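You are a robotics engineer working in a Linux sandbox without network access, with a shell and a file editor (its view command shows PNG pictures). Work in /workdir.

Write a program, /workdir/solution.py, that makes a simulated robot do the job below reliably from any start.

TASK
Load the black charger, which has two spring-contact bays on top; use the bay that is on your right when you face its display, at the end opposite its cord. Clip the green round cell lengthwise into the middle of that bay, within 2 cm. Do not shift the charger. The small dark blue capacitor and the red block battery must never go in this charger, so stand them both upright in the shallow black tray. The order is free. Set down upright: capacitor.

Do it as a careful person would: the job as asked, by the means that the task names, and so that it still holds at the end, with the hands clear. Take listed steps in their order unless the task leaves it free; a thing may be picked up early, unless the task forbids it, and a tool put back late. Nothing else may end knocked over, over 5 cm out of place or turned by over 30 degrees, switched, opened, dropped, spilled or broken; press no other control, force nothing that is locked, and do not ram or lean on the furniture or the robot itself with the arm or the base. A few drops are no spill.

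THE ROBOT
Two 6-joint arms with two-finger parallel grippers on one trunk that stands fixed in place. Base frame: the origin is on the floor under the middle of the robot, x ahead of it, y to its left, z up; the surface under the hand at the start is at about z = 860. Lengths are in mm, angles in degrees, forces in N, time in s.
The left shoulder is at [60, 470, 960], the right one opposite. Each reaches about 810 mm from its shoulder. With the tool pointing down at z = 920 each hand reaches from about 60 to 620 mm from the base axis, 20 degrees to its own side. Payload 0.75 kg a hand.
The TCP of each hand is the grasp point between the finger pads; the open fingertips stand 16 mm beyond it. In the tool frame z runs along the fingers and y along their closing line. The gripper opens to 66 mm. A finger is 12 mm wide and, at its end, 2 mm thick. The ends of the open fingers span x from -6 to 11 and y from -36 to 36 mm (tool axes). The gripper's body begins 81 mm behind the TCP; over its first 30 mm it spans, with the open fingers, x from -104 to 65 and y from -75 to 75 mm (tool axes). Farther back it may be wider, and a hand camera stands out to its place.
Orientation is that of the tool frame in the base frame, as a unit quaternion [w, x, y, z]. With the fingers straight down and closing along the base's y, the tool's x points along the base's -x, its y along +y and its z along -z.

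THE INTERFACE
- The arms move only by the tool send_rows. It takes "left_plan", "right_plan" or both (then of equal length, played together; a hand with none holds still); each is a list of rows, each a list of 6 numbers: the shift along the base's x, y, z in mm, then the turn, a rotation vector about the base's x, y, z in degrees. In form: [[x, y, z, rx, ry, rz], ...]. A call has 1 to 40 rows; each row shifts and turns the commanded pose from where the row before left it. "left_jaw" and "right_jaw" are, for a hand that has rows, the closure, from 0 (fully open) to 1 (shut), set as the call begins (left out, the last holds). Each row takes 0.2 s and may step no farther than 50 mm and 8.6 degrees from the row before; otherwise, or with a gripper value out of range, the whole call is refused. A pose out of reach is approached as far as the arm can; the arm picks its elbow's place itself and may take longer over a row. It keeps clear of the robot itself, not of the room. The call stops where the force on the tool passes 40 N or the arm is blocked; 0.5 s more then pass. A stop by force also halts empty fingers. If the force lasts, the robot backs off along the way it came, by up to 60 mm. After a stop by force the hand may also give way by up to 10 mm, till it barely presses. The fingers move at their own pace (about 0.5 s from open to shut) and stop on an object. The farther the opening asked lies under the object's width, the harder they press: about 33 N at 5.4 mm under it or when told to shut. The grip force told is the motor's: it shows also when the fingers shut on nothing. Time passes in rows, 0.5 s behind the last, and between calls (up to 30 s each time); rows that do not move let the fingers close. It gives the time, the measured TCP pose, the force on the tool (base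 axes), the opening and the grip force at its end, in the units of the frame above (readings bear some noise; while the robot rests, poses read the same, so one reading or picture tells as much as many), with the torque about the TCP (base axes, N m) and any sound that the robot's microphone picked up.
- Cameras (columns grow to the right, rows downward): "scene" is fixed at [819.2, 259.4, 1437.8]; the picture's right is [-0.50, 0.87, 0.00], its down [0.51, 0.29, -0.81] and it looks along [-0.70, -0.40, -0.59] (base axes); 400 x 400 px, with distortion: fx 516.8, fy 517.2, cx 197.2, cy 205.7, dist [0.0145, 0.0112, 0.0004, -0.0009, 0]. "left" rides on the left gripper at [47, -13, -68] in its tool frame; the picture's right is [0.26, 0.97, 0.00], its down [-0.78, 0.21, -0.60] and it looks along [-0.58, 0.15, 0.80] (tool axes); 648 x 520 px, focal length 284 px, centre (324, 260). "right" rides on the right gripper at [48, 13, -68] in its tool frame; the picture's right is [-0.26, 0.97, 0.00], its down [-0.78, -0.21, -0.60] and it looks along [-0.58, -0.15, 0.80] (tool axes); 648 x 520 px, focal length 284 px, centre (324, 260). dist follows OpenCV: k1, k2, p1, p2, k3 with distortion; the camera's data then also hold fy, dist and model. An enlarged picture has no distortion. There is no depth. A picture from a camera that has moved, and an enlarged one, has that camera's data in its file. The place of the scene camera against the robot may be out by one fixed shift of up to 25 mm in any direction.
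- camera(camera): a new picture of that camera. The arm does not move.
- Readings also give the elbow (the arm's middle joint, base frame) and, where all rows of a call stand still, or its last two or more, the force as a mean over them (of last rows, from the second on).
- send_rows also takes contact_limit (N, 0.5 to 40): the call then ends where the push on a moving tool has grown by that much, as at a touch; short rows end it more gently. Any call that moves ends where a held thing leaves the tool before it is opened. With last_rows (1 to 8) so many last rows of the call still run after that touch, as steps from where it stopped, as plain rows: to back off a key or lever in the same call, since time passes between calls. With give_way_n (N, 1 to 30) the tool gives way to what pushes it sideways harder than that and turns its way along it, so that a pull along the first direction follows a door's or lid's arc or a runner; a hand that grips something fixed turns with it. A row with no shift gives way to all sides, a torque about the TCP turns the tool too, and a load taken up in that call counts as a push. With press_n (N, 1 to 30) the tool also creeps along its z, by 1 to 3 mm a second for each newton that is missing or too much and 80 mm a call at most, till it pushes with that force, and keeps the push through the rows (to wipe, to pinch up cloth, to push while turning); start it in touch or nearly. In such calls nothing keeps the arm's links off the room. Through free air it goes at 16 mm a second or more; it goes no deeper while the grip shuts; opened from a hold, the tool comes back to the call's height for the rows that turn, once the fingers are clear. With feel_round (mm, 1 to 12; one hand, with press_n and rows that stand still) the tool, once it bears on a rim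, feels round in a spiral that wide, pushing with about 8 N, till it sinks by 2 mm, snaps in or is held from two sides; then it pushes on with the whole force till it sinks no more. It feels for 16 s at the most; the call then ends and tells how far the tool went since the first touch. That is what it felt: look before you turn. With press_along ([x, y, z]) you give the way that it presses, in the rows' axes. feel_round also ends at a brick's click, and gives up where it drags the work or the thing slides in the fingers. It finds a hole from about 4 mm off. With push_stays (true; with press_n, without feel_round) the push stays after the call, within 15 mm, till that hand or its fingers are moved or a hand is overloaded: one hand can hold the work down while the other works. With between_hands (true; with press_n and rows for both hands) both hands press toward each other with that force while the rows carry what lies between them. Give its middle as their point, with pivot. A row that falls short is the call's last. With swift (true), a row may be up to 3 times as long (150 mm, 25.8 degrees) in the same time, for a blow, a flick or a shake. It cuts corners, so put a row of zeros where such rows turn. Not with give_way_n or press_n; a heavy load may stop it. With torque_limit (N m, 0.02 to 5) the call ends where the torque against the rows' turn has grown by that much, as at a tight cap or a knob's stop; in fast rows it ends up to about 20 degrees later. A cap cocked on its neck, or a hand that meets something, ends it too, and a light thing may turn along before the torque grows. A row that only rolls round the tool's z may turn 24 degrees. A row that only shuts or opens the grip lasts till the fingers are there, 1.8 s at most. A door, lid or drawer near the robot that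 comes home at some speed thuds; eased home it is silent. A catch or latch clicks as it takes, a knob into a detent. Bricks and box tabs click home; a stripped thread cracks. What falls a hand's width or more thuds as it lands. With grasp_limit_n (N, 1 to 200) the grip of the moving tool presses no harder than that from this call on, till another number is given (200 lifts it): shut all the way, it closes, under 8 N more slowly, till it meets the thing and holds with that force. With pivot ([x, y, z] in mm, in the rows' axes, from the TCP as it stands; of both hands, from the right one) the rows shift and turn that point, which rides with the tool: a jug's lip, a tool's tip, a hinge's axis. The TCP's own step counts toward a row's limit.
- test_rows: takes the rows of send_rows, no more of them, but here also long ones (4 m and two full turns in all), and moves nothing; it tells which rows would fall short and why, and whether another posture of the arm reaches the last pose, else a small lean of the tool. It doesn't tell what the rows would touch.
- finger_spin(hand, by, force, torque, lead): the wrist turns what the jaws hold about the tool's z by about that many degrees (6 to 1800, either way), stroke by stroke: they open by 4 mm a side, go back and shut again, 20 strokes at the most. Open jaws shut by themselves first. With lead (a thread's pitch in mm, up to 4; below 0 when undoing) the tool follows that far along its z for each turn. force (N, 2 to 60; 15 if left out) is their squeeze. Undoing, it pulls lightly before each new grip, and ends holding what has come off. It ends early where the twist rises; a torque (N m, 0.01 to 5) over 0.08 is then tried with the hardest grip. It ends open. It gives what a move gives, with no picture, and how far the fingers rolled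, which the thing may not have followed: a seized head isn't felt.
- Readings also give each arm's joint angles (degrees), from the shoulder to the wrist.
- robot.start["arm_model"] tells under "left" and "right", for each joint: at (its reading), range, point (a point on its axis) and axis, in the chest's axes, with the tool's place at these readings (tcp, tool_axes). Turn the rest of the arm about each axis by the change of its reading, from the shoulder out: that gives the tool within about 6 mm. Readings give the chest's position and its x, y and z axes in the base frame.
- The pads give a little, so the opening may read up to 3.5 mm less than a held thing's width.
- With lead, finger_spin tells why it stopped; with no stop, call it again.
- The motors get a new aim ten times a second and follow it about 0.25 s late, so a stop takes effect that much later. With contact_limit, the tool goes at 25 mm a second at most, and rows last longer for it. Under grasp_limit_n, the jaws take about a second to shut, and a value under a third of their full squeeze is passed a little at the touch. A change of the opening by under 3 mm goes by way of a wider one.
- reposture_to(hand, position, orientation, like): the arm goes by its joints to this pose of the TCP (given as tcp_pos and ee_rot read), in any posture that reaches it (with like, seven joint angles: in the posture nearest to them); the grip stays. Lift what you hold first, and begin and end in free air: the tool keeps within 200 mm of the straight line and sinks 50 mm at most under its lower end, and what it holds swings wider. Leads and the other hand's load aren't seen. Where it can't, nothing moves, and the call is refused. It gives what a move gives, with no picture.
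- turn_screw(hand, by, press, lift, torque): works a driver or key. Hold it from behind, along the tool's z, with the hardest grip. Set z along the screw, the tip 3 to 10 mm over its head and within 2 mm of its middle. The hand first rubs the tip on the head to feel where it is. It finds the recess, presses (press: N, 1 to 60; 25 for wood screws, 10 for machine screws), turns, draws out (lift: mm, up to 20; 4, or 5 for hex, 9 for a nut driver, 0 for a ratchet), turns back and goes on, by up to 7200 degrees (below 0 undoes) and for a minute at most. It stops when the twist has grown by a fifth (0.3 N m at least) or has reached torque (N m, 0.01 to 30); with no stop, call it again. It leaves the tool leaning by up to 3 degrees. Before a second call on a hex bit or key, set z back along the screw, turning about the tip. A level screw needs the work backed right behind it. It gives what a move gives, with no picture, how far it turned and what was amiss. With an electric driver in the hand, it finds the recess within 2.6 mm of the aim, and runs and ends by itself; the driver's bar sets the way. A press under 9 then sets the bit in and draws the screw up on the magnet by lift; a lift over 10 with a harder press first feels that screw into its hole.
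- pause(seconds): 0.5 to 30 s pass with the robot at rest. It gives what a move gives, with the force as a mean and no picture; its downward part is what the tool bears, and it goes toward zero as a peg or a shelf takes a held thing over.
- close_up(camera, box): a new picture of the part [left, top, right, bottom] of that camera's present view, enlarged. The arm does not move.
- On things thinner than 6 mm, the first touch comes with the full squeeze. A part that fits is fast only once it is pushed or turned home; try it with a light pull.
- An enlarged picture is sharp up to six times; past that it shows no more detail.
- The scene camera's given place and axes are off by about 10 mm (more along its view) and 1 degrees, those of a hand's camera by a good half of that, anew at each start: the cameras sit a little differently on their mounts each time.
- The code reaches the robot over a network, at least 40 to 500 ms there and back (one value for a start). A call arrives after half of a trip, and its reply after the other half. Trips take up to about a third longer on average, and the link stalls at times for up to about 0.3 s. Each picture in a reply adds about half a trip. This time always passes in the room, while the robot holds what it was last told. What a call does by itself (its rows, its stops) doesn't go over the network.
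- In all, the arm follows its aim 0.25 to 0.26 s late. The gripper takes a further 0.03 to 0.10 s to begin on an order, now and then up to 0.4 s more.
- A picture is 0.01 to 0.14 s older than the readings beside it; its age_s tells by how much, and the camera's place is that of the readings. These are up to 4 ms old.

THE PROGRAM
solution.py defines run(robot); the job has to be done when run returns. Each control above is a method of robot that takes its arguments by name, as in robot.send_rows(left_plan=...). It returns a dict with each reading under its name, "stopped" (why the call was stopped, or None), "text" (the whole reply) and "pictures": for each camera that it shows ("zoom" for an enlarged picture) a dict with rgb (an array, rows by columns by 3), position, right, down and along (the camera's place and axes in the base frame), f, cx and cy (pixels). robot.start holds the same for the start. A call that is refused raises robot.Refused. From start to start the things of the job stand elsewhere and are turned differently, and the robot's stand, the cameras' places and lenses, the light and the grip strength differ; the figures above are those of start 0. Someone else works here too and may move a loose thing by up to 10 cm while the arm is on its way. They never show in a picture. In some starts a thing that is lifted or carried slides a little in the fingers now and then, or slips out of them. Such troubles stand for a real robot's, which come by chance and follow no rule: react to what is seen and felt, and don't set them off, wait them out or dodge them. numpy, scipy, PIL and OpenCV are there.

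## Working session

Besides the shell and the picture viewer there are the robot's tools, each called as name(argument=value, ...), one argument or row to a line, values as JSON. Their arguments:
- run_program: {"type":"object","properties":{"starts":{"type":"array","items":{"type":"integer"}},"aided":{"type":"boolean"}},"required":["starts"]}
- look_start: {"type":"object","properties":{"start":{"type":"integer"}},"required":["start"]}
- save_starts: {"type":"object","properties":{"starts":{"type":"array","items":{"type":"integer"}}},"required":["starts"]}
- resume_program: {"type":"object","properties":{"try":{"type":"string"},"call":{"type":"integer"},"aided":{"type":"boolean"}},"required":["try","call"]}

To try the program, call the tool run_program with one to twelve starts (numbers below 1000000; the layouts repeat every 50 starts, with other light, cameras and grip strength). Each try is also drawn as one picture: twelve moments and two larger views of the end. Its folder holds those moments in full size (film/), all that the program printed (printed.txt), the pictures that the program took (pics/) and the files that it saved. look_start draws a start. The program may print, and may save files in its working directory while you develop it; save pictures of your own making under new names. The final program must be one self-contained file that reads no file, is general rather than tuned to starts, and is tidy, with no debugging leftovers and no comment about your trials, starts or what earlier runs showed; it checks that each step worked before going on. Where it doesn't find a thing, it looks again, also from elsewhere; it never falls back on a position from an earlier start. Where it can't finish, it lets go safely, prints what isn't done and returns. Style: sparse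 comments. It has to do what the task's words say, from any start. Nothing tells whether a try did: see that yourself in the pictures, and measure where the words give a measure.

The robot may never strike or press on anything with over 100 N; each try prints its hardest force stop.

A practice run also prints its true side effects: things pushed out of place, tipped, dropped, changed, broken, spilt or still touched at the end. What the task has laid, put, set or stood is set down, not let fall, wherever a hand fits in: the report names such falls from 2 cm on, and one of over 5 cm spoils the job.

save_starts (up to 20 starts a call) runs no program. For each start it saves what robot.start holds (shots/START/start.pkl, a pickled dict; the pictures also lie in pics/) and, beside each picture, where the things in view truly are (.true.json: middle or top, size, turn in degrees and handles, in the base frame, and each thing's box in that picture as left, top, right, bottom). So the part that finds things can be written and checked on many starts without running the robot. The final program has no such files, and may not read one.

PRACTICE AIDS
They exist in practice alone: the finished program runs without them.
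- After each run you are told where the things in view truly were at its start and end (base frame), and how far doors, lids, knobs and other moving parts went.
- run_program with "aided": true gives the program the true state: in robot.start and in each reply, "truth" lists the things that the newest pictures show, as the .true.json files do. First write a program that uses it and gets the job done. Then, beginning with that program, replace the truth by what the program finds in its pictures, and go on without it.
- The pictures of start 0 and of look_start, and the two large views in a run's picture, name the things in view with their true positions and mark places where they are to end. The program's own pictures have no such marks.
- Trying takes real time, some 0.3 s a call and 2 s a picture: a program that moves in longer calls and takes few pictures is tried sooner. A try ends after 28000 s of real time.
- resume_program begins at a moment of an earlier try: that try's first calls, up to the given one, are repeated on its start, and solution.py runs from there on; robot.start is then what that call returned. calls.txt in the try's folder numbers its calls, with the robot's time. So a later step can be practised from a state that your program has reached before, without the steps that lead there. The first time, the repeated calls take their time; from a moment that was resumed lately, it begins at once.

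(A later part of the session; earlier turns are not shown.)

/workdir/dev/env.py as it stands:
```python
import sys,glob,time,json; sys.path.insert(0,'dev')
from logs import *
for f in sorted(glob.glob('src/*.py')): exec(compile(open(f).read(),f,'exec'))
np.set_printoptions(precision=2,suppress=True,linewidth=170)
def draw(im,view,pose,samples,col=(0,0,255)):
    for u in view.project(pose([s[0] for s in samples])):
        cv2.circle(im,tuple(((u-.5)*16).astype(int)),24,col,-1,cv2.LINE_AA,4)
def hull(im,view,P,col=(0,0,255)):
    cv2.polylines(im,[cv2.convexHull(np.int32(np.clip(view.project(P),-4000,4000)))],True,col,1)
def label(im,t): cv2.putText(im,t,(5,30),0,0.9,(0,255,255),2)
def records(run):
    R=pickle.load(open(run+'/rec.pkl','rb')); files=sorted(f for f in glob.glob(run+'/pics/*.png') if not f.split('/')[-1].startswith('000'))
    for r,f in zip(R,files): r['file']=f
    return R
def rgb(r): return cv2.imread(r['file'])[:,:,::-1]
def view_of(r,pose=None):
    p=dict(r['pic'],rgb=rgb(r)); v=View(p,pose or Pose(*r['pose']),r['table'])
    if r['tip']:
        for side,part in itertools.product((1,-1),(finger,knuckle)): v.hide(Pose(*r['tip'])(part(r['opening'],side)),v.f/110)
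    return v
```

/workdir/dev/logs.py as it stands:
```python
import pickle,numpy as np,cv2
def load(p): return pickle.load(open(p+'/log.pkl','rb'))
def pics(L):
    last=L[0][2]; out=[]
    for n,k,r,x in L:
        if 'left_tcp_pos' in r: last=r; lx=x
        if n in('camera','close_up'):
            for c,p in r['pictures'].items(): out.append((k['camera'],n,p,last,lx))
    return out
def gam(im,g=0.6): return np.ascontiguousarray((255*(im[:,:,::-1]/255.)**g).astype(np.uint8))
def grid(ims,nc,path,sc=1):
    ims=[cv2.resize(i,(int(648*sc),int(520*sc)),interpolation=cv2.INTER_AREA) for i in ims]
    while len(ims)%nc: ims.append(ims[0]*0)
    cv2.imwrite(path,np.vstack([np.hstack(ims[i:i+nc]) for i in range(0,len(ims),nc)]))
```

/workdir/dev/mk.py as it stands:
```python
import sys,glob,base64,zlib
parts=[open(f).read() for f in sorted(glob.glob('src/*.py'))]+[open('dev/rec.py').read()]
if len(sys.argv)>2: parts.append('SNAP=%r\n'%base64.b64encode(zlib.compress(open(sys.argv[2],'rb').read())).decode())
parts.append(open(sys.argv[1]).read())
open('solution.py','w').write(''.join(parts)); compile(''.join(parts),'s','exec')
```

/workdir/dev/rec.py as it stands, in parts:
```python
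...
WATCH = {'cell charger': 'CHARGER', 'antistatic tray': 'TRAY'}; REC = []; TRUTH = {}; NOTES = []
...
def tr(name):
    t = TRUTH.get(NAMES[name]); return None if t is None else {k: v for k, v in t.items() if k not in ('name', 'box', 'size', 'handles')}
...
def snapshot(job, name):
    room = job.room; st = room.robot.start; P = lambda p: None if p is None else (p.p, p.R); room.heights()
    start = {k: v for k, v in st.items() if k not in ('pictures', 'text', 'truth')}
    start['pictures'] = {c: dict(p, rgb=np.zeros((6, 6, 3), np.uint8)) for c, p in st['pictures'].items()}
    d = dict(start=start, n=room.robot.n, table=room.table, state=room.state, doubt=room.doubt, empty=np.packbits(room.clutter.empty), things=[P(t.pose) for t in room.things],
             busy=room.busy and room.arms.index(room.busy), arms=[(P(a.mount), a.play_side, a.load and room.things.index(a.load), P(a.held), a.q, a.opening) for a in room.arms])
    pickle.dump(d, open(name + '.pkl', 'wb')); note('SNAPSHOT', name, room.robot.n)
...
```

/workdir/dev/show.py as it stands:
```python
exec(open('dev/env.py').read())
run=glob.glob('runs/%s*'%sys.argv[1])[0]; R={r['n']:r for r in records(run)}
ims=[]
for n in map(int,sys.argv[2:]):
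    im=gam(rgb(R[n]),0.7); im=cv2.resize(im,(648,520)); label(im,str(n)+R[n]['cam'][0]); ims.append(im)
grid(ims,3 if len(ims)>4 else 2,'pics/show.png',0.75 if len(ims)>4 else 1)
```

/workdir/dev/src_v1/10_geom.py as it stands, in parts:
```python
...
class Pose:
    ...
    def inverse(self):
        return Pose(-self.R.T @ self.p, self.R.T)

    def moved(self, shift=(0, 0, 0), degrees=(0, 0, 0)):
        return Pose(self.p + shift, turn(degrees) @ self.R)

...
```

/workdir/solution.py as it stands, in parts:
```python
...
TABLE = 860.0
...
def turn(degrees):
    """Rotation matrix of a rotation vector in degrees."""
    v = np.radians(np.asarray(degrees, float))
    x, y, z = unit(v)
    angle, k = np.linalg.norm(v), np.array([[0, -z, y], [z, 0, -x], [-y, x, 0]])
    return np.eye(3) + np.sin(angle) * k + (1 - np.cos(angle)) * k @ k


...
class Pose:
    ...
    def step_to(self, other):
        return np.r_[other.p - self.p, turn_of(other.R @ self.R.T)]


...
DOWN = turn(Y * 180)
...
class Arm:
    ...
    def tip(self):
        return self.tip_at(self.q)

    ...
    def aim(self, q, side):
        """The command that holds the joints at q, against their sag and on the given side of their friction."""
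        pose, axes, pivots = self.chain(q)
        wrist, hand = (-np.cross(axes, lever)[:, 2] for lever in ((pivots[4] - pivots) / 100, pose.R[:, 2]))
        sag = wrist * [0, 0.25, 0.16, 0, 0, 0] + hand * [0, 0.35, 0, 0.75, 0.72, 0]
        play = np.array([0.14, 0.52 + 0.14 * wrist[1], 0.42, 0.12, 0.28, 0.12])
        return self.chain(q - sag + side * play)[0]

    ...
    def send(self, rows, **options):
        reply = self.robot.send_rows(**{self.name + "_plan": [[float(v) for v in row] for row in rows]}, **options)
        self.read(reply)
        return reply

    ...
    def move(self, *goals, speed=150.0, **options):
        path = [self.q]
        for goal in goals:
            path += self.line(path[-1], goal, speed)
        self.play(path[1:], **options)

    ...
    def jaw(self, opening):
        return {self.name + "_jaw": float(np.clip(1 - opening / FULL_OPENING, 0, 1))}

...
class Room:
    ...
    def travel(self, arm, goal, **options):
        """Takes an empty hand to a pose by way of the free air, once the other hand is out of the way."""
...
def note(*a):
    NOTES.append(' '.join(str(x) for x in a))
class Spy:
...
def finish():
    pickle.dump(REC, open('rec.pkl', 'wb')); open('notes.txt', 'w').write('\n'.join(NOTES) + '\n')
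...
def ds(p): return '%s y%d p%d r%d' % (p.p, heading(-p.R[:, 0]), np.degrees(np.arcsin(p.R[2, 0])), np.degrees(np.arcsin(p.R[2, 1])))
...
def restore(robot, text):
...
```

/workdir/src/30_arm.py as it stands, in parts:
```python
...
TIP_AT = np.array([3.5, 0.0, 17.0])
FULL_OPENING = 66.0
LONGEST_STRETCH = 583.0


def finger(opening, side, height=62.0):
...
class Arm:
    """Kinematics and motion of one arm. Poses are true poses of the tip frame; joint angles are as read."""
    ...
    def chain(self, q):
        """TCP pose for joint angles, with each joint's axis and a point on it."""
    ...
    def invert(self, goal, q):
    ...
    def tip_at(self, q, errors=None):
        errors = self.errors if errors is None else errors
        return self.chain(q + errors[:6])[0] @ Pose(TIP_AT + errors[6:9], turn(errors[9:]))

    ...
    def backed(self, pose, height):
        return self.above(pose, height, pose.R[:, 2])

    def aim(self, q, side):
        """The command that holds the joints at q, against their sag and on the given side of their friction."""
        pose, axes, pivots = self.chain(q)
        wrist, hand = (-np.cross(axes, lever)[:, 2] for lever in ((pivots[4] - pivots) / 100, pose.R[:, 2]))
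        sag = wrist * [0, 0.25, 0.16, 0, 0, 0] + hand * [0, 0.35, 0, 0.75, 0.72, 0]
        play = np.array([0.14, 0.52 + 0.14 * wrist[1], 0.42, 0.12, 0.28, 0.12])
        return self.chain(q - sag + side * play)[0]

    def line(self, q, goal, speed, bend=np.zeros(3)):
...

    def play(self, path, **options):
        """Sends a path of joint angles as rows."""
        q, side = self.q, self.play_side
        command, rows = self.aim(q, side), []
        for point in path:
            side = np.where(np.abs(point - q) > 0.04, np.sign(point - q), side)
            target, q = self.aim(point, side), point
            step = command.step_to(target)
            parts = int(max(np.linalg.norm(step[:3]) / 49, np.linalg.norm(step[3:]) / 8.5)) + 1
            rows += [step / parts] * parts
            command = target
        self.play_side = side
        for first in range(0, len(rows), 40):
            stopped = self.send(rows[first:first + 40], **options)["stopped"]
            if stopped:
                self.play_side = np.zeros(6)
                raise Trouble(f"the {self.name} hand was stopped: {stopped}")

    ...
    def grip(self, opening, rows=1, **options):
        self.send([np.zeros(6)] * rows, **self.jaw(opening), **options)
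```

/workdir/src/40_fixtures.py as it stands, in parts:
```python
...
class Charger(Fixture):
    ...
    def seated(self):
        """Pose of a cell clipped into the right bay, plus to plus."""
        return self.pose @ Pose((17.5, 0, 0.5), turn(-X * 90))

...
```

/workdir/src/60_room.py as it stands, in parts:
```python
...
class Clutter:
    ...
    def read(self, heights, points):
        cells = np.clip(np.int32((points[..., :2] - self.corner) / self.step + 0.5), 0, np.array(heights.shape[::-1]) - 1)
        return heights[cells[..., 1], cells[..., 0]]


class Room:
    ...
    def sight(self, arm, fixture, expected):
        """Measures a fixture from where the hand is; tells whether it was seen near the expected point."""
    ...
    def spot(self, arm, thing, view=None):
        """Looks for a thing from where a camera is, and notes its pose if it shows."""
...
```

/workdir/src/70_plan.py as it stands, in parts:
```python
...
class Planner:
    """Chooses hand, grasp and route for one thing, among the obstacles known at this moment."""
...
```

run_program(
  starts=[0],
  aided=true,
)

```text
start 0: the program ran to its end; ended at 129 s after 105 calls; force stops 0; side effects: none; picture: runs/013_start0/film.png
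truly, at the start (base frame, mm): rechargeable cell middle [368.0, -72.0, 867.0], turned 0.0 degrees; right charger bay top [448.0, 50.0, 896.0], turned 0.0 degrees; capacitor middle [279.0, 98.0, 875.0], turned 64.0 degrees; antistatic tray top [380.0, -200.0, 863.0], turned 0.0 degrees; block battery middle [362.0, 200.0, 884.0], turned 26.0 degrees; antistatic tray middle [380.0, -200.0, 871.0], turned 0.0 degrees; left contact spring middle [413.0, 25.0, 903.0], slid to -0.0 (shut 0.0, open 3.0); cell charger middle [430.0, 50.0, 883.0], turned 0.0 degrees; right contact spring middle [448.0, 25.0, 903.0], slid to -0.0 (shut 0.0, open 3.0); cell charger cord middle [451.0, 202.0, 878.0]; antistatic brush middle [490.0, 220.0, 868.0], turned 0.0 degrees; cell charger plug middle [440.0, 300.0, 881.0], turned 0.0 degrees; supply lead plug middle [538.0, 0.0, 863.0], turned -90.0 degrees; cleaning cloth middle [318.0, 368.0, 861.0]; four-port controller board middle [576.0, -324.0, 882.0], turned -90.0 degrees; blue audio board middle [535.0, 282.0, 865.0], turned -98.0 degrees
truly, at the end (base frame, mm): rechargeable cell middle [440.0, 51.0, 907.0], turned 5.0 degrees; right charger bay top [443.0, 49.0, 896.0], turned 0.0 degrees; capacitor middle [279.0, 98.0, 875.0], turned 64.0 degrees; antistatic tray top [380.0, -200.0, 863.0], turned 0.0 degrees; block battery middle [362.0, 200.0, 884.0], turned 26.0 degrees; right contact spring middle [443.0, 24.0, 903.0], slid to -0.0 (shut 0.0, open 3.0); left contact spring middle [408.0, 24.0, 903.0], slid to -0.0 (shut 0.0, open 3.0); cell charger middle [426.0, 49.0, 883.0], turned 0.0 degrees; supply lead plug middle [538.0, 0.0, 863.0], turned -90.0 degrees; cell charger cord middle [450.0, 201.0, 877.0];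 antistatic brush middle [489.0, 219.0, 868.0], turned 0.0 degrees; supply lead middle [616.0, 99.0, 863.0]; cell charger plug middle [440.0, 300.0, 881.0], turned 0.0 degrees; blue audio board middle [535.0, 282.0, 865.0], turned -98.0 degrees; antistatic tray middle [380.0, -200.0, 871.0], turned 0.0 degrees; alcohol pad tin middle [750.0, 35.0, 871.0], turned -90.0 degrees
truly, parts that move: left contact spring slides from 0 (shut) to 3 (open) mm: -0 at the start, -0 to -0 on the way, -0 at the end; right contact spring slides from 0 (shut) to 3 (open) mm: -0 at the start, -0 to 1.1 on the way, -0 at the end; ultrasonic bath power switch turns from -12 (shut) to 12 (open) degrees: -12 at the start, -12 to -12 on the way, -12 at the end; fan push switch slides from 0 (shut) to 3 (open) mm: -0 at the start, -0 to -0 on the way, -0 at the end; disc hub turns from 0 (shut) to 360 (open) degrees: -0 at the start, -0 to -0 on the way, -0 at the end; reset lever turns from 0 (shut) to 22 (open) degrees: -0 at the start, -0 to -0 on the way, -0 at the end
```

```bash
cd /workdir; sed -n '/PLAN/,$p' runs/013_start0/notes.txt | cut -c1-170
```

```text
PLAN 42 cell left open 30 [386.5 -64.4 858.1] y85 p19 r-10 bay cost 5.4
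spot 46 left cell True [377.5 -72.2 866.4] z [-0.  1.  0.] err [ 9.5 -0.2 -0.6]
spot 47 left battery True [355.4 208.6 871.9] z [-0.4  0.9  0. ] err [ -6.6   8.6 -12.1]
spot 48 left capacitor True [282.3  95.  873.1] z [ 0. -0.  1.] err [ 3.3 -3.  -1.9]
spot 51 left cell True [376.  -72.1 866.4] z [-0.  1.  0.] err [ 8.  -0.1 -0.6]
settle 52 True [-0.8 -0.2  1.3 -0.  -0.2 -0. ] F [-10.9  22.5  -2.5]
settle 53 True [-0.2 -0.5 -1.  -0.3  0.3  0. ] F [-12.1  21.3   0.5]
    ~ 54 cell 369 -73 867 yaw 0.0 tilt 2
grip 54 12.5 33.4 [377.2 -73.3 865.9] y88 p19 r-10
    ~ 55 cell 367 -71 880 yaw 0.0 tilt 2
    ~ 57 cell 367 -72 881 yaw 0.0 tilt 2
hold 57 share 1.00 57 [ 0.3  0.1 -0.7] z [-53.9   0.  -19.6] err [ 8.8 -0.1 -1.6] w 12.5
route 57 [376.  -72.1 924.4] y88 p19 r-10 > [455.5  54.1 925.3] y92 p19 r0 [ 0. -0.  0.]
    ~ 58 cell 450 53 929 yaw 0.0 tilt 8
    ~ 60 cell 450 53 930 yaw 0.0 tilt 8
learn 60 left charger share 0.98 61 miss [-0.9 -2.8 -1.8  0.8 -0.4 -0. ] surprise 14.2 True [440.3  54.3   1. ]
hold 62 share 1.00 57 [ 0.4  0.1 -0.8] z [-54.1   0.1 -19. ] err [10.3  4.3 -2. ] w 12.5
SNAPSHOT hover 62
rise 2.0
    ~ 63 cell 446 49 919 yaw 0.0 tilt 9
    ~ 64 cell 448 48 919 yaw 0.0 tilt 8
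    ~ 65 cell 449 49 919 yaw 0.0 tilt 8
    ~ 67 cell 447 49 918 yaw 0.0 tilt 9
settle 69 False [ 1.  -0.1  0.7 -0.4 -0.4  0.2] F [-10.1   9.7  -2.1]
    ~ 70 cell 448 49 913 yaw 0.0 tilt 8
    ~ 70 spring 448 23 903 yaw None tilt None
down 70 [458.5  54.  910.6] y91 p19 r0 F [ 4.3 -3.4  7.5]
    ~ 71 cell 448 50 908 yaw 0.0 tilt 8
    ~ 71 CHARGER 430 49 883 yaw -1.0 tilt 0
    ~ 72 cell 448 50 911 yaw 0.0 tilt 8
    ~ 72 spring 447 23 903 yaw None tilt None
settle 72 False [ 0.1 -0.4  0.2 -0.2 -0.  -0. ] F [-10.1  11.9  -1.8]
    ~ 73 cell 447 50 906 yaw 0.0 tilt 9
    ~ 73 spring 448 23 903 yaw None tilt None
grip 73 17.3 0.0 [457.4  53.5 909.4] y90 p19 r0
spot 77 left cell True [457.3  53.9 903.4] z [-0.  1.  0.] err [10.3  3.9 -2.6]
learn 79 left charger share 0.95 137 miss [ 0.1 -1.3 -0.9 -0.3 -0.7 -0.8] surprise 21.5 True [441.3  55.3   0.7]
SNAPSHOT laid 79
settle 85 True [-0.1  0.4  0.8 -0.6 -0.4  0.1] F [-16.   16.2  -6.2]
over 85 [458.8  43.1 923.2] y90 p18 r0 F [-16.   16.2  -6.2]
press0 86 [459.4  42.6 924.1] y90 p18 r0 F [-5.5  5.7 -0.1]
press1 87 [460.4  41.8 924.5] y90 p19 r0 F [ 1.  -0.5  4.2]
press2 88 [460.7  42.  922.1] y90 p19 r0 F [ 7.9 -6.9  5.3]
press3 89 [460.6  42.1 920. ] y91 p19 r0 F [ 4.1 -4.   4.5]
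press4 90 [461.3  41.7 919.7] y90 p19 r0 F [ 3.7 -4.4  6. ]
press5 91 [461.4  41.9 917.9] y90 p19 r0 F [ 4.5 -3.8  6. ]
press6 92 [461.3  42.  915.2] y91 p19 r0 F [ 3.8 -4.4  6.2]
press7 93 [461.4  42.4 913. ] y91 p19 r0 F [ 6.8 -6.   7.4]
    ~ 94 cell 448 50 906 yaw 2.0 tilt 17
    ~ 94 spring 447 23 903 yaw None tilt None
press8 94 [463.3  42.  912.8] y91 p19 r0 F [ 9.4 -8.9  9.5]
    ~ 95 cell 447 50 906 yaw 2.0 tilt 37
press9 95 [464.1  42.5 911.3] y91 p19 r0 F [ 7.4 -5.5  8.8]
    ~ 96 cell 446 50 906 yaw 3.0 tilt 31
press10 96 [464.7  42.1 908.8] y91 p19 r-1 F [ 4.3 -3.2  7.6]
    ~ 97 cell 445 50 906 yaw 3.0 tilt 31
    ~ 97 spring 446 23 903 yaw None tilt None
    ~ 97 CHARGER 429 49 883 yaw -1.0 tilt 0
press11 97 [464.2  42.8 906.1] y91 p19 r0 F [ 5.  -3.9  8.2]
    ~ 98 cell 444 50 906 yaw 8.0 tilt 51
press12 98 [465.   43.1 904.1] y91 p19 r-1 F [10.6 -6.7 10.2]
    ~ 99 cell 444 49 906 yaw 10.0 tilt 56
    ~ 99 spring 446 22 903 yaw None tilt None
press13 99 [464.9  42.7 903.1] y91 p19 r-1 F [11.9 -8.6 14.1]
    ~ 100 cell 440 51 907 yaw 5.0 tilt 43
    ~ 100 spring 443 24 903 yaw None tilt None
    ~ 100 CHARGER 426 49 883 yaw 0.0 tilt 0
up 100 [459.5  42.9 921.3] y90 p18 r0 F [-10.8  11.4  -5. ]
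spot 103 left cell True [452.4  45.7 905.8] z [ 0.1 -1.  -0. ] err [12.4 -5.3 -1.2]
learn 105 left charger share 0.91 126 miss [-4.2 -0.6 -1.2 -0.2 -0.6  0. ] surprise 6.4 True [436.9  55.3   0.8]
{'centre': [440.0, 51.0, 907.0], 'yaw': 5.0, 'tilt': 43, 'foot_top_z': [896.0, 918.0]} [15.3 -9.8  3.3]
```

```bash
cd /workdir; ls runs/*/log.pkl; cat > dev/c1.py <<'EOF'
exec(open('dev/env.py').read())
class Rob: start=pickle.load(open('shots/0/start.pkl','rb'))
arm=Arm(Rob,'left'); D=pickle.load(open('runs/013_start0/data.pkl','rb'))[1:]
def tau(q,F,T):
    pose,axes,piv=arm.chain(q); return np.cross(axes,pose.p-piv)@np.array(F)/1000+axes@np.array(T)
cmd=arm.chain(D[0][1])[0]; E=[];Tq=[]
for i,(tag,q,F,T) in enumerate(D):
    if tag.startswith('press'): cmd=cmd.moved([0,0,-2.5])
    if tag=='up': cmd=cmd.moved([0,0,35])
    e=arm.invert(cmd,q)-q; t=tau(q,F,T); E.append(e);Tq.append(t); print(tag,q-D[0][1],e,t)
E=np.radians(E);Tq=np.array(Tq)
print([np.polyfit(E[:,j],Tq[:,j],1)[0].round(1) for j in range(6)], D[0][1])
EOF
python3 dev/c1.py
```

```text
runs/003_start0/log.pkl
runs/004_start0/log.pkl
runs/004_start3/log.pkl
runs/005_start0/log.pkl
runs/005_start19/log.pkl
runs/005_start5/log.pkl
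runs/005_start6/log.pkl
over [0. 0. 0. 0. 0. 0.] [0. 0. 0. 0. 0. 0.] [ 0.53  3.88  6.84 -0.26  4.42  0.  ]
press0 [ 0.   -0.04 -0.08  0.   -0.12  0.  ] [-0.    0.1   0.45  0.02 -0.31 -0.08] [ 0.21  0.5   2.02 -0.    1.81 -0.01]
press1 [ 0.04 -0.01 -0.14 -0.1  -0.43 -0.05] [-0.04  0.14  0.87  0.14 -0.41 -0.11] [-0.14 -2.07 -1.28  0.14  0.01 -0.01]
press2 [-0.03  0.04  0.25  0.06 -0.86 -0.14] [ 0.03  0.16  0.83  0.01 -0.4  -0.1 ] [-0.64 -2.95 -3.73  0.17 -1.87  0.02]
press3 [-0.02 -0.06  0.84  0.07 -1.46 -0.15] [ 0.02  0.34  0.58  0.02 -0.21 -0.17] [-0.18 -2.4  -2.45  0.23 -0.94  0.06]
press4 [ 0.    0.05  0.7  -0.05 -1.56 -0.11] [-0.    0.31  1.06  0.17 -0.53 -0.29] [ 0.17 -3.26 -2.95  0.3  -0.99  0.02]
press5 [ 0.04 -0.02  1.17 -0.15 -2.06 -0.13] [-0.04  0.47  0.93  0.29 -0.43 -0.35] [-0.42 -3.27 -2.99  0.12 -1.02  0.03]
press6 [ 0.04  0.02  1.61 -0.12 -2.54 -0.22] [-0.04  0.51  0.81  0.29 -0.36 -0.34] [ 0.11 -3.36 -3.02  0.26 -0.97  0.03]
press7 [ 0.01  0.02  2.03 -0.08 -2.95 -0.34] [-0.01  0.61  0.7   0.28 -0.35 -0.3 ] [-0.52 -4.19 -4.2   0.13 -1.67 -0.  ]
press8 [-0.08  0.01  2.17 -0.03 -3.53 -0.42] [ 0.08  0.71  0.87  0.26 -0.16 -0.3 ] [-0.52 -5.57 -5.84  0.3  -2.54  0.03]
press9 [-0.17  0.04  2.42  0.01 -3.91 -0.58] [ 0.17  0.78  0.92  0.24 -0.18 -0.22] [-0.99 -5.08 -4.77  0.07 -1.82  0.03]
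press10 [-0.14  0.19  2.64 -0.07 -4.4  -0.69] [ 0.14  0.73  0.99  0.35 -0.08 -0.19] [-0.6  -4.26 -3.49  0.1  -1.03  0.06]
press11 [-0.16  0.17  3.17 -0.05 -4.77 -0.7 ] [ 0.16  0.86  0.76  0.37 -0.1  -0.26] [-0.55 -4.63 -3.91  0.12 -1.21 -0.01]
press12 [-0.22  0.25  3.45 -0.   -5.23 -0.85] [ 0.22  0.9   0.76  0.35 -0.03 -0.18] [-1.82 -6.09 -6.04 -0.05 -2.49 -0.01]
press13 [-0.23  0.21  3.73  0.14 -5.58 -0.95] [ 0.23  1.04  0.75  0.23 -0.07 -0.16] [-1.61 -8.32 -7.79  0.15 -2.96 -0.02]
up [-0.03  0.34 -0.25  0.01  0.04 -0.03] [ 0.03 -0.34  0.26 -0.01 -0.04  0.03] [ 0.19  3.    4.84 -0.24  2.95 -0.03]
[np.float64(-321.1), np.float64(-437.6), np.float64(-647.7), np.float64(25.2), np.float64(137.2), np.float64(-5.3)] [ 44.42  39.33  55.85  10.32  73.24 133.21]
```

```bash
cd /workdir; cat > dev/e9.py <<'EOF'
DATA=[]
def run(robot):
    robot=Spy(robot)
    try:
        job=restore(robot,SNAP); room=job.room; arm=room.arms[0]; rng=np.random.default_rng(0)
        for R,P in ((turn([25,0,0]).T@turn(Z*90)@DOWN,(300,10)),(DOWN,(300,200))):
            goal=Pose((*P,TABLE+2),R); room.travel(arm,goal.moved(Z*20),**arm.jaw(0)); arm.move(goal,speed=30)
            q0=arm.q.copy(); base=arm.aim(q0,arm.play_side); qc=arm.invert(base,q0); pose,axes,piv=arm.chain(q0)
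            per=np.degrees(np.cross(axes,arm.tip.p-piv)@(-Z)/1000/np.array([43,265,227,37,37,10])); note(ds(arm.tip),per)
            last=base
            for i in range(22):
                off=per*min(5*(i+1),17)+(i>3)*rng.uniform(-1,1,6)*[0.5,0.5,0.5,0.8,0.8,1]
                c=arm.chain(qc+off)[0]; st=last.step_to(c); last=c
                r=arm.send([st/2,st/2,np.zeros(6),np.zeros(6),np.zeros(6)]); DATA.append((P,qc+off,arm.q,r['left_force'],r['left_torque'],r['stopped']))
                if i<5: note(i,ds(arm.tip),np.array(r['left_force']),np.array(r['left_torque']))
                if r['stopped']: break
            st=last.step_to(base); arm.send([st/3]*3); arm.move(arm.tip.moved(Z*60))
    except Exception as e:
        import traceback; note(traceback.format_exc())
    finally: finish(); pickle.dump(DATA,open('data.pkl','wb'))
EOF
python3 dev/mk.py dev/e9.py runs/013_start0/laid.pkl; wc -c solution.py
```

```text
89573 solution.py
```

resume_program(
  try="013_start0",
  call=79,
  aided=true,
)

```text
start 0: the program ran to its end; ended at 197 s after 52 calls; force stops 0; side effects: none; picture: runs/014_start0/film.png
truly, at the start (base frame, mm): rechargeable cell middle [368.0, -72.0, 867.0], turned 0.0 degrees; right charger bay top [448.0, 50.0, 896.0], turned 0.0 degrees; capacitor middle [279.0, 98.0, 875.0], turned 64.0 degrees; antistatic tray top [380.0, -200.0, 863.0], turned 0.0 degrees; block battery middle [362.0, 200.0, 884.0], turned 26.0 degrees; antistatic tray middle [380.0, -200.0, 871.0], turned 0.0 degrees; left contact spring middle [413.0, 25.0, 903.0], slid to -0.0 (shut 0.0, open 3.0); cell charger middle [430.0, 50.0, 883.0], turned 0.0 degrees; right contact spring middle [448.0, 25.0, 903.0], slid to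 -0.0 (shut 0.0, open 3.0); cell charger cord middle [451.0, 202.0, 878.0]; antistatic brush middle [490.0, 220.0, 868.0], turned 0.0 degrees; cell charger plug middle [440.0, 300.0, 881.0], turned 0.0 degrees; supply lead plug middle [538.0, 0.0, 863.0], turned -90.0 degrees; cleaning cloth middle [318.0, 368.0, 861.0]; four-port controller board middle [576.0, -324.0, 882.0], turned -90.0 degrees; blue audio board middle [535.0, 282.0, 865.0], turned -98.0 degrees
truly, at the end (base frame, mm): rechargeable cell middle [447.0, 50.0, 907.0], turned 0.0 degrees; right charger bay top [448.0, 48.0, 896.0], turned -1.0 degrees; capacitor middle [279.0, 98.0, 875.0], turned 64.0 degrees; antistatic tray top [380.0, -200.0, 863.0], turned 0.0 degrees; block battery middle [362.0, 200.0, 884.0], turned 26.0 degrees; cell charger cord middle [451.0, 201.0, 878.0]; cell charger plug middle [440.0, 300.0, 881.0], turned 0.0 degrees; cleaning cloth middle [318.0, 368.0, 861.0]; cell charger middle [430.0, 48.0, 883.0], turned -1.0 degrees; antistatic brush middle [490.0, 220.0, 868.0], turned 0.0 degrees; left contact spring middle [413.0, 23.0, 903.0], slid to -0.0 (shut 0.0, open 3.0); right contact spring middle [448.0, 23.0, 903.0], slid to 0.1 (shut 0.0, open 3.0); blue audio board middle [535.0, 282.0, 865.0], turned -98.0 degrees; antistatic tray middle [380.0, -200.0, 871.0], turned 0.0 degrees; supply lead plug middle [538.0, 0.0, 863.0], turned -90.0 degrees; lab beaker middle [525.0, 440.0, 907.0], turned -90.0 degrees
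truly, parts that move: left contact spring slides from 0 (shut) to 3 (open) mm: -0 at the start, -0 to -0 on the way, -0 at the end; right contact spring slides from 0 (shut) to 3 (open) mm: -0 at the start, -0 to 0.5 on the way, 0.1 at the end; fan push switch slides from 0 (shut) to 3 (open) mm: -0 at the start, -0 to -0 on the way, -0 at the end
```

```bash
cd /workdir; cut -c1-150 runs/014_start0/notes.txt | head -30; cat > dev/c2.py <<'EOF'
exec(open('dev/env.py').read())
class Rob: start=pickle.load(open('shots/0/start.pkl','rb'))
arm=Arm(Rob,'left'); D=pickle.load(open('runs/014_start0/data.pkl','rb'))
for P in sorted(set(d[0] for d in D)):
    S=[d for d in D if d[0]==P]; A=[];b=[];Tt=[]
    for _,qc,q,F,T,_ in S:
        pose,axes,piv=arm.chain(q); J=np.vstack([np.cross(axes,pose.p-piv).T/1000,axes.T])
        M=np.linalg.inv(J.T)*np.radians(qc-q); A.append(M); b.append(np.r_[F,T])
    A=np.array(A);b=np.array(b); A-=A.mean(0); b-=b.mean(0)
    k=np.linalg.lstsq(A[:,:3].reshape(-1,6),-b[:,:3].ravel(),rcond=None)[0]; res=A@k+b
    print(P,k,'res',res.std(0),'b',b.std(0),'pred',(A@k).std(0))
    print(np.array([arm.tip_at(d[2]).p for d in S]).std(0), (np.array([d[1]-d[2] for d in S])).std(0))
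EOF
python3 dev/c2.py
```

```text
[299.2  10.1 862.5] y90 p24 r0 [ 0.   0.1  0.1 -0.   0.1  0. ]
0 [299.1  10.1 862.6] y89 p25 r0 [ 0.5  0.9 12.9] [-0.3 -0.2  0. ]
1 [299.1  10.2 862.7] y90 p25 r0 [  7.7 -11.6  19. ] [ 0.2  0.3 -0.1]
2 [299.1  10.4 862.7] y90 p25 r0 [ 2.7 -4.7 16.1] [-0.7 -0.1  0.2]
3 [298.9  10.4 862.8] y90 p25 r0 [ 4.9 -6.5 17.3] [-0.7 -0.1  0.2]
4 [299.   10.4 862.9] y91 p25 r1 [ 12.1 -19.   20.8] [-0.3 -0.2  0. ]
[301.2 199.1 862.4] y0 p0 r0 [ 0.   0.1  0.1  0.  -0.   0. ]
0 [299.6 200.6 858.9] y0 p0 r0 [-0.1 -0.8 10. ] [0.2 0.2 0.1]
1 [299.6 200.5 858.9] y0 p0 r0 [-1.9  1.9 12.3] [-0.3 -0.3  0. ]
2 [299.7 200.5 858.8] y0 p0 r0 [ 4.4 -4.7 20.6] [0.2 0.2 0.1]
3 [299.8 200.5 858.9] y0 p0 r0 [ 7.3 -8.3 23.6] [0.3 0.2 0.1]
4 [299.6 200.6 858.9] y0 p0 r0 [ 8.5 -7.  19.7] [0.1 0.3 0.3]
(300, 10) [ 119.27   92.43  218.68 -130.66   65.83  -46.75] res [2.78 3.75 2.66 1.64 1.38 0.66] b [3.49 6.53 4.14 0.36 0.2  0.17] pred [2.95 5.3  2.52 1.68 1.35 0.67]
[0.18 0.34 0.08] [0.25 0.45 0.37 0.42 0.42 0.3 ]
(300, 200) [122.12  97.51 227.7  -34.63  64.25 -17.15] res [2.51 2.95 2.41 0.93 0.7  0.24] b [4.06 4.9  3.85 0.31 0.21 0.1 ] pred [3.37 4.26 2.24 1.06 0.74 0.16]
[0.13 0.1  0.07] [0.23 0.4  0.32 0.3  0.41 0.41]
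```

```bash
cd /workdir
python3 - <<'EOF'
p='src/30_arm.py'
s=open(p).read()
s=s.replace('''LONGEST_STRETCH = 583.0
''','''LONGEST_STRETCH = 583.0
STIFFNESS = np.radians([100, 265, 227, 40, 50, 15]) * 1000
''')
s=s.replace('''    def aim(self, q, side):
        """The command that holds the joints at q, against their sag and on the given side of their friction."""
''','''    def aim(self, q, side, push):
        """The command that holds the joints at q against their sag and friction while the tip pushes straight down."""
''')
s=s.replace('''        return self.chain(q - sag + side * play)[0]
''','''        strain = -push * np.cross(axes, pose(TIP_AT) - pivots)[:, 2] / STIFFNESS
        return self.chain(q - sag + side * play + strain)[0]
''')
s=s.replace('''    def play(self, path, **options):
        """Sends a path of joint angles as rows."""
        q, side = self.q, self.play_side
        command, rows = self.aim(q, side), []
        for point in path:
            side = np.where(np.abs(point - q) > 0.04, np.sign(point - q), side)
            target, q = self.aim(point, side), point
''','''    def play(self, path, push=(0, 0), **options):
        """Sends a path of joint angles as rows; along it the downward push goes from one value (N) to another."""
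        q, side = self.q, self.play_side
        command, rows = self.aim(q, side, push[0]), []
        for point, force in zip(path, np.linspace(*push, len(path) + 1)[1:]):
            side = np.where(np.abs(point - q) > 0.04, np.sign(point - q), side)
            target, q = self.aim(point, side, force), point
''')
open(p,'w').write(s)
EOF
cat > dev/e10.py <<'EOF'
WATCH.update({'rechargeable cell':'cell','right contact spring':'spring'})
def keep(arm,tag): note(tag,arm.robot.n,ds(arm.tip),'F',np.array(arm.robot.reply[arm.name+'_force']))
def lower(arm,goal,steps=(7,3,0)):
    for h in steps:
        g=goal.moved(Z*min(h,arm.tip.p[2]-goal.p[2]-0.8)); arm.move(g,speed=30); note('low',arm.robot.n,arm.tip.step_to(goal))
def run(robot):
    robot=Spy(robot)
    try:
        job=restore(robot,SNAP); room=job.room; t=room.things[2]; arm=room.arms[0]
        _,tip=job.target(arm,Planner(room,t).goal()); rise=(tip@arm.held).p[2]-903
        tip=tip.moved([0,DY,8.5-rise]); lower(arm,tip)
        arm.load=None; arm.grip(18,rows=2); arm.move(arm.backed(arm.tip,30),speed=60); arm.grip(40)
        room.spot(arm,t); note('rel',room.charger.pose.inverse()(t.pose.p)); room.sight(arm,room.charger,room.charger.pose.p)
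        snapshot(job,'laid')
        corner=min((tip.R[:,0]*5,tip.R[:,0]*-5),key=lambda c:c[2])
        goal=Pose(room.charger.seated.p+[0,-15,5.75]-corner,tip.R); arm.move(goal.moved(Z*20),**arm.jaw(8)); lower(arm,goal,(12,7,0)); keep(arm,'touch')
        F=0
        for i in range(7):
            arm.play([arm.q]*2,push=(F,F+3)); F+=3; keep(arm,'press%d'%F)
        arm.play([arm.q]*3,push=(F,0)); keep(arm,'ease')
        arm.move(arm.tip.moved(Z*12),speed=40); keep(arm,'up')
        arm.move(arm.backed(arm.tip,35),**arm.jaw(66)); room.spot(arm,t); room.sight(arm,room.charger,room.charger.pose.p)
        note(tr('cell'), room.charger.pose.inverse()(t.pose.p))
    except Exception as e:
        import traceback; note(traceback.format_exc())
    finally: finish()
DY=-1
EOF
python3 dev/mk.py dev/e10.py runs/013_start0/hover.pkl
```

```text
(no output)
```

resume_program(
  try="013_start0",
  call=62,
  aided=true,
)

```text
start 0: the program ran to its end; ended at 110 s after 21 calls; force stops 1, the hardest at 40 N; side effects: cell is still touched; picture: runs/015_start0/film.png
truly, at the start (base frame, mm): rechargeable cell middle [368.0, -72.0, 867.0], turned 0.0 degrees; right charger bay top [448.0, 50.0, 896.0], turned 0.0 degrees; capacitor middle [279.0, 98.0, 875.0], turned 64.0 degrees; antistatic tray top [380.0, -200.0, 863.0], turned 0.0 degrees; block battery middle [362.0, 200.0, 884.0], turned 26.0 degrees; antistatic tray middle [380.0, -200.0, 871.0], turned 0.0 degrees; left contact spring middle [413.0, 25.0, 903.0], slid to -0.0 (shut 0.0, open 3.0); cell charger middle [430.0, 50.0, 883.0], turned 0.0 degrees; right contact spring middle [448.0, 25.0, 903.0], slid to -0.0 (shut 0.0, open 3.0); cell charger cord middle [451.0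, 202.0, 878.0]; antistatic brush middle [490.0, 220.0, 868.0], turned 0.0 degrees; cell charger plug middle [440.0, 300.0, 881.0], turned 0.0 degrees; supply lead plug middle [538.0, 0.0, 863.0], turned -90.0 degrees; cleaning cloth middle [318.0, 368.0, 861.0]; four-port controller board middle [576.0, -324.0, 882.0], turned -90.0 degrees; blue audio board middle [535.0, 282.0, 865.0], turned -98.0 degrees
truly, at the end (base frame, mm): rechargeable cell middle [448.0, 50.0, 903.0], turned 0.0 degrees; right charger bay top [447.0, 50.0, 896.0], turned 0.0 degrees; capacitor middle [279.0, 98.0, 875.0], turned 64.0 degrees; antistatic tray top [380.0, -200.0, 863.0], turned 0.0 degrees; block battery middle [362.0, 200.0, 884.0], turned 26.0 degrees; left contact spring middle [412.0, 25.0, 903.0], slid to -0.0 (shut 0.0, open 3.0); cell charger middle [430.0, 50.0, 883.0], turned 0.0 degrees; supply lead plug middle [538.0, 0.0, 863.0], turned -90.0 degrees; cell charger cord middle [451.0, 202.0, 878.0]; supply lead middle [616.0, 99.0, 863.0]; antistatic brush middle [490.0, 220.0, 868.0], turned 0.0 degrees; white lead plug middle [674.0, -55.0, 865.0], turned -177.0 degrees; antistatic tray middle [380.0, -200.0, 871.0], turned 0.0 degrees; cell charger plug middle [440.0, 300.0, 881.0], turned 0.0 degrees; alcohol pad tin middle [750.0, 35.0, 871.0], turned -90.0 degrees; cleaning cloth middle [318.0, 368.0, 861.0]
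truly, parts that move: left contact spring slides from 0 (shut) to 3 (open) mm: -0 at the start, -0 to -0 on the way, -0 at the end; right contact spring slides from 0 (shut) to 3 (open) mm: -0 at the start, -0 to 2 on the way, 1.2 at the end; fan push switch slides from 0 (shut) to 3 (open) mm: -0 at the start, -0 to -0 on the way, -0 at the end
```

```bash
cd /workdir; cut -c1-150 runs/015_start0/notes.txt
```

```text
    ~ 63 cell 446 49 920 yaw 0.0 tilt 7
low 63 [ 1.7 -0.2 -7.1  0.1 -0.2  0.3]
    ~ 64 cell 449 47 917 yaw 0.0 tilt 7
low 64 [-1.3  1.5 -4.1  0.3  0.4 -0.1]
    ~ 65 cell 449 48 914 yaw 0.0 tilt 5
low 65 [-0.6  0.4 -1.4  0.2  0.2 -0.1]
    ~ 66 cell 449 48 909 yaw -1.0 tilt 16
grip 66 17.6 0.0 [457.7  53.8 909.7] y91 p19 r0
grip 68 39.6 0.0 [457.4  65.3 942.1] y90 p19 r0
spot 70 left cell True [458.9  42.8 909.3] z [-0. -1.  0.] err [ 9.9 -5.2  0.3]
rel [ 18.4 -11.8   6.8]
learn 72 left charger share 0.97 117 miss [-0.1 -0.  -1.  -0.3 -0.7  0.2] surprise 4.9 True [440.5  54.7   0.9]
SNAPSHOT laid 72
low 74 [ -0.5   0.4 -12.3  -0.2   0.4   0.1]
low 75 [-1.3  0.5 -9.8  0.5  0.3 -0.1]
    ~ 76 cell 449 47 909 yaw -1.0 tilt 16
    ~ 76 spring 448 23 903 yaw None tilt None
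low 76 [-1.9  2.6 -9.4  1.2  0.7 -0.1]
touch 76 [460.   32.7 919.8] y90 p20 r0 F [ 13.7 -12.6  19.2]
    ~ 77 cell 449 47 909 yaw 0.0 tilt 16
press3 77 [459.7  32.9 919.7] y90 p20 r0 F [ 8.6 -7.4 18.7]
press6 78 [459.4  33.5 919.2] y90 p20 r0 F [-3.2  3.7 16.3]
    ~ 79 cell 448 50 903 yaw 0.0 tilt 2
press9 79 [458.4  36.3 909.8] y90 p19 r0 F [ 4.4 -5.  16.9]
    ~ 80 cell 448 50 903 yaw 0.0 tilt 4
press12 80 [458.4  36.4 909.5] y90 p19 r0 F [ 2.9 -2.8 17.2]
    ~ 81 spring 447 23 903 yaw None tilt None
press15 81 [458.1  36.4 909.5] y90 p19 r0 F [ 18.  -16.8  27.4]
    ~ 82 cell 448 50 903 yaw 0.0 tilt 6
press18 82 [458.   36.4 909.3] y90 p19 r0 F [ 5.7 -4.7 23.1]
    ~ 83 cell 448 50 903 yaw 0.0 tilt 8
  STOP 83 stopped in row 2 (left hand): the force on the tool passed its limit at 40 N (the readings are from after the stop); the commanded pose is n
Traceback (most recent call last):
  File "solution.py", line 1335, in run
    arm.play([arm.q]*2,push=(F,F+3)); F+=3; keep(arm,'press%d'%F)
    ~~~~~~~~^^^^^^^^^^^^^^^^^^^^^^^^
  File "solution.py", line 408, in play
    raise Trouble(f"the {self.name} hand was stopped: {stopped}")
<run_path>.Trouble: the left hand was stopped: stopped in row 2 (left hand): the force on the tool passed its limit at 40 N (the readings are from aft
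```

```bash
cd /workdir; ls runs/015_start0/pics; python3 dev/show.py 015 69 70 71 72
```

```text
076_zoom.json
076_zoom.png
084_left.json
084_left.png
085_zoom.json
085_zoom.png
086_left.json
086_left.png
087_zoom.json
087_zoom.png
```

View /workdir/pics/show.png

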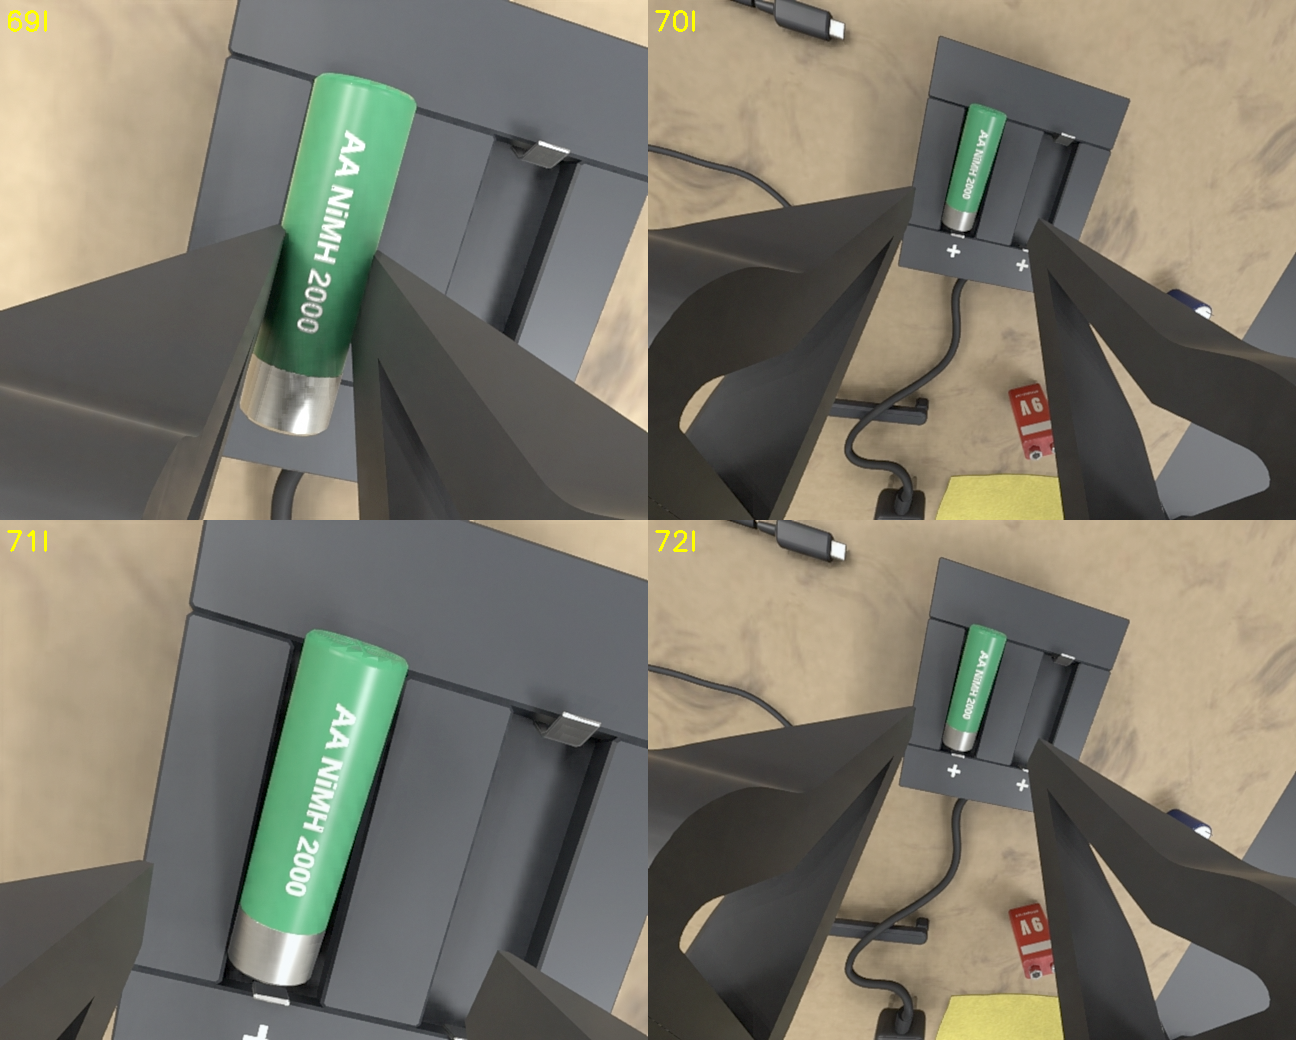

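```bash
cd /workdir; grep STOP runs/015_start0/notes.txt | cut -c1-600; sed -i 's/    for r,f in zip(R,files)/    files=files[len(files)-len(R):]\n    for r,f in zip(R,files)/' dev/env.py; python3 dev/show.py 011 120 121 122 124
```

```text
  STOP 83 stopped in row 2 (left hand): the force on the tool passed its limit at 40 N (the readings are from after the stop); the commanded pose is now the measured one
```

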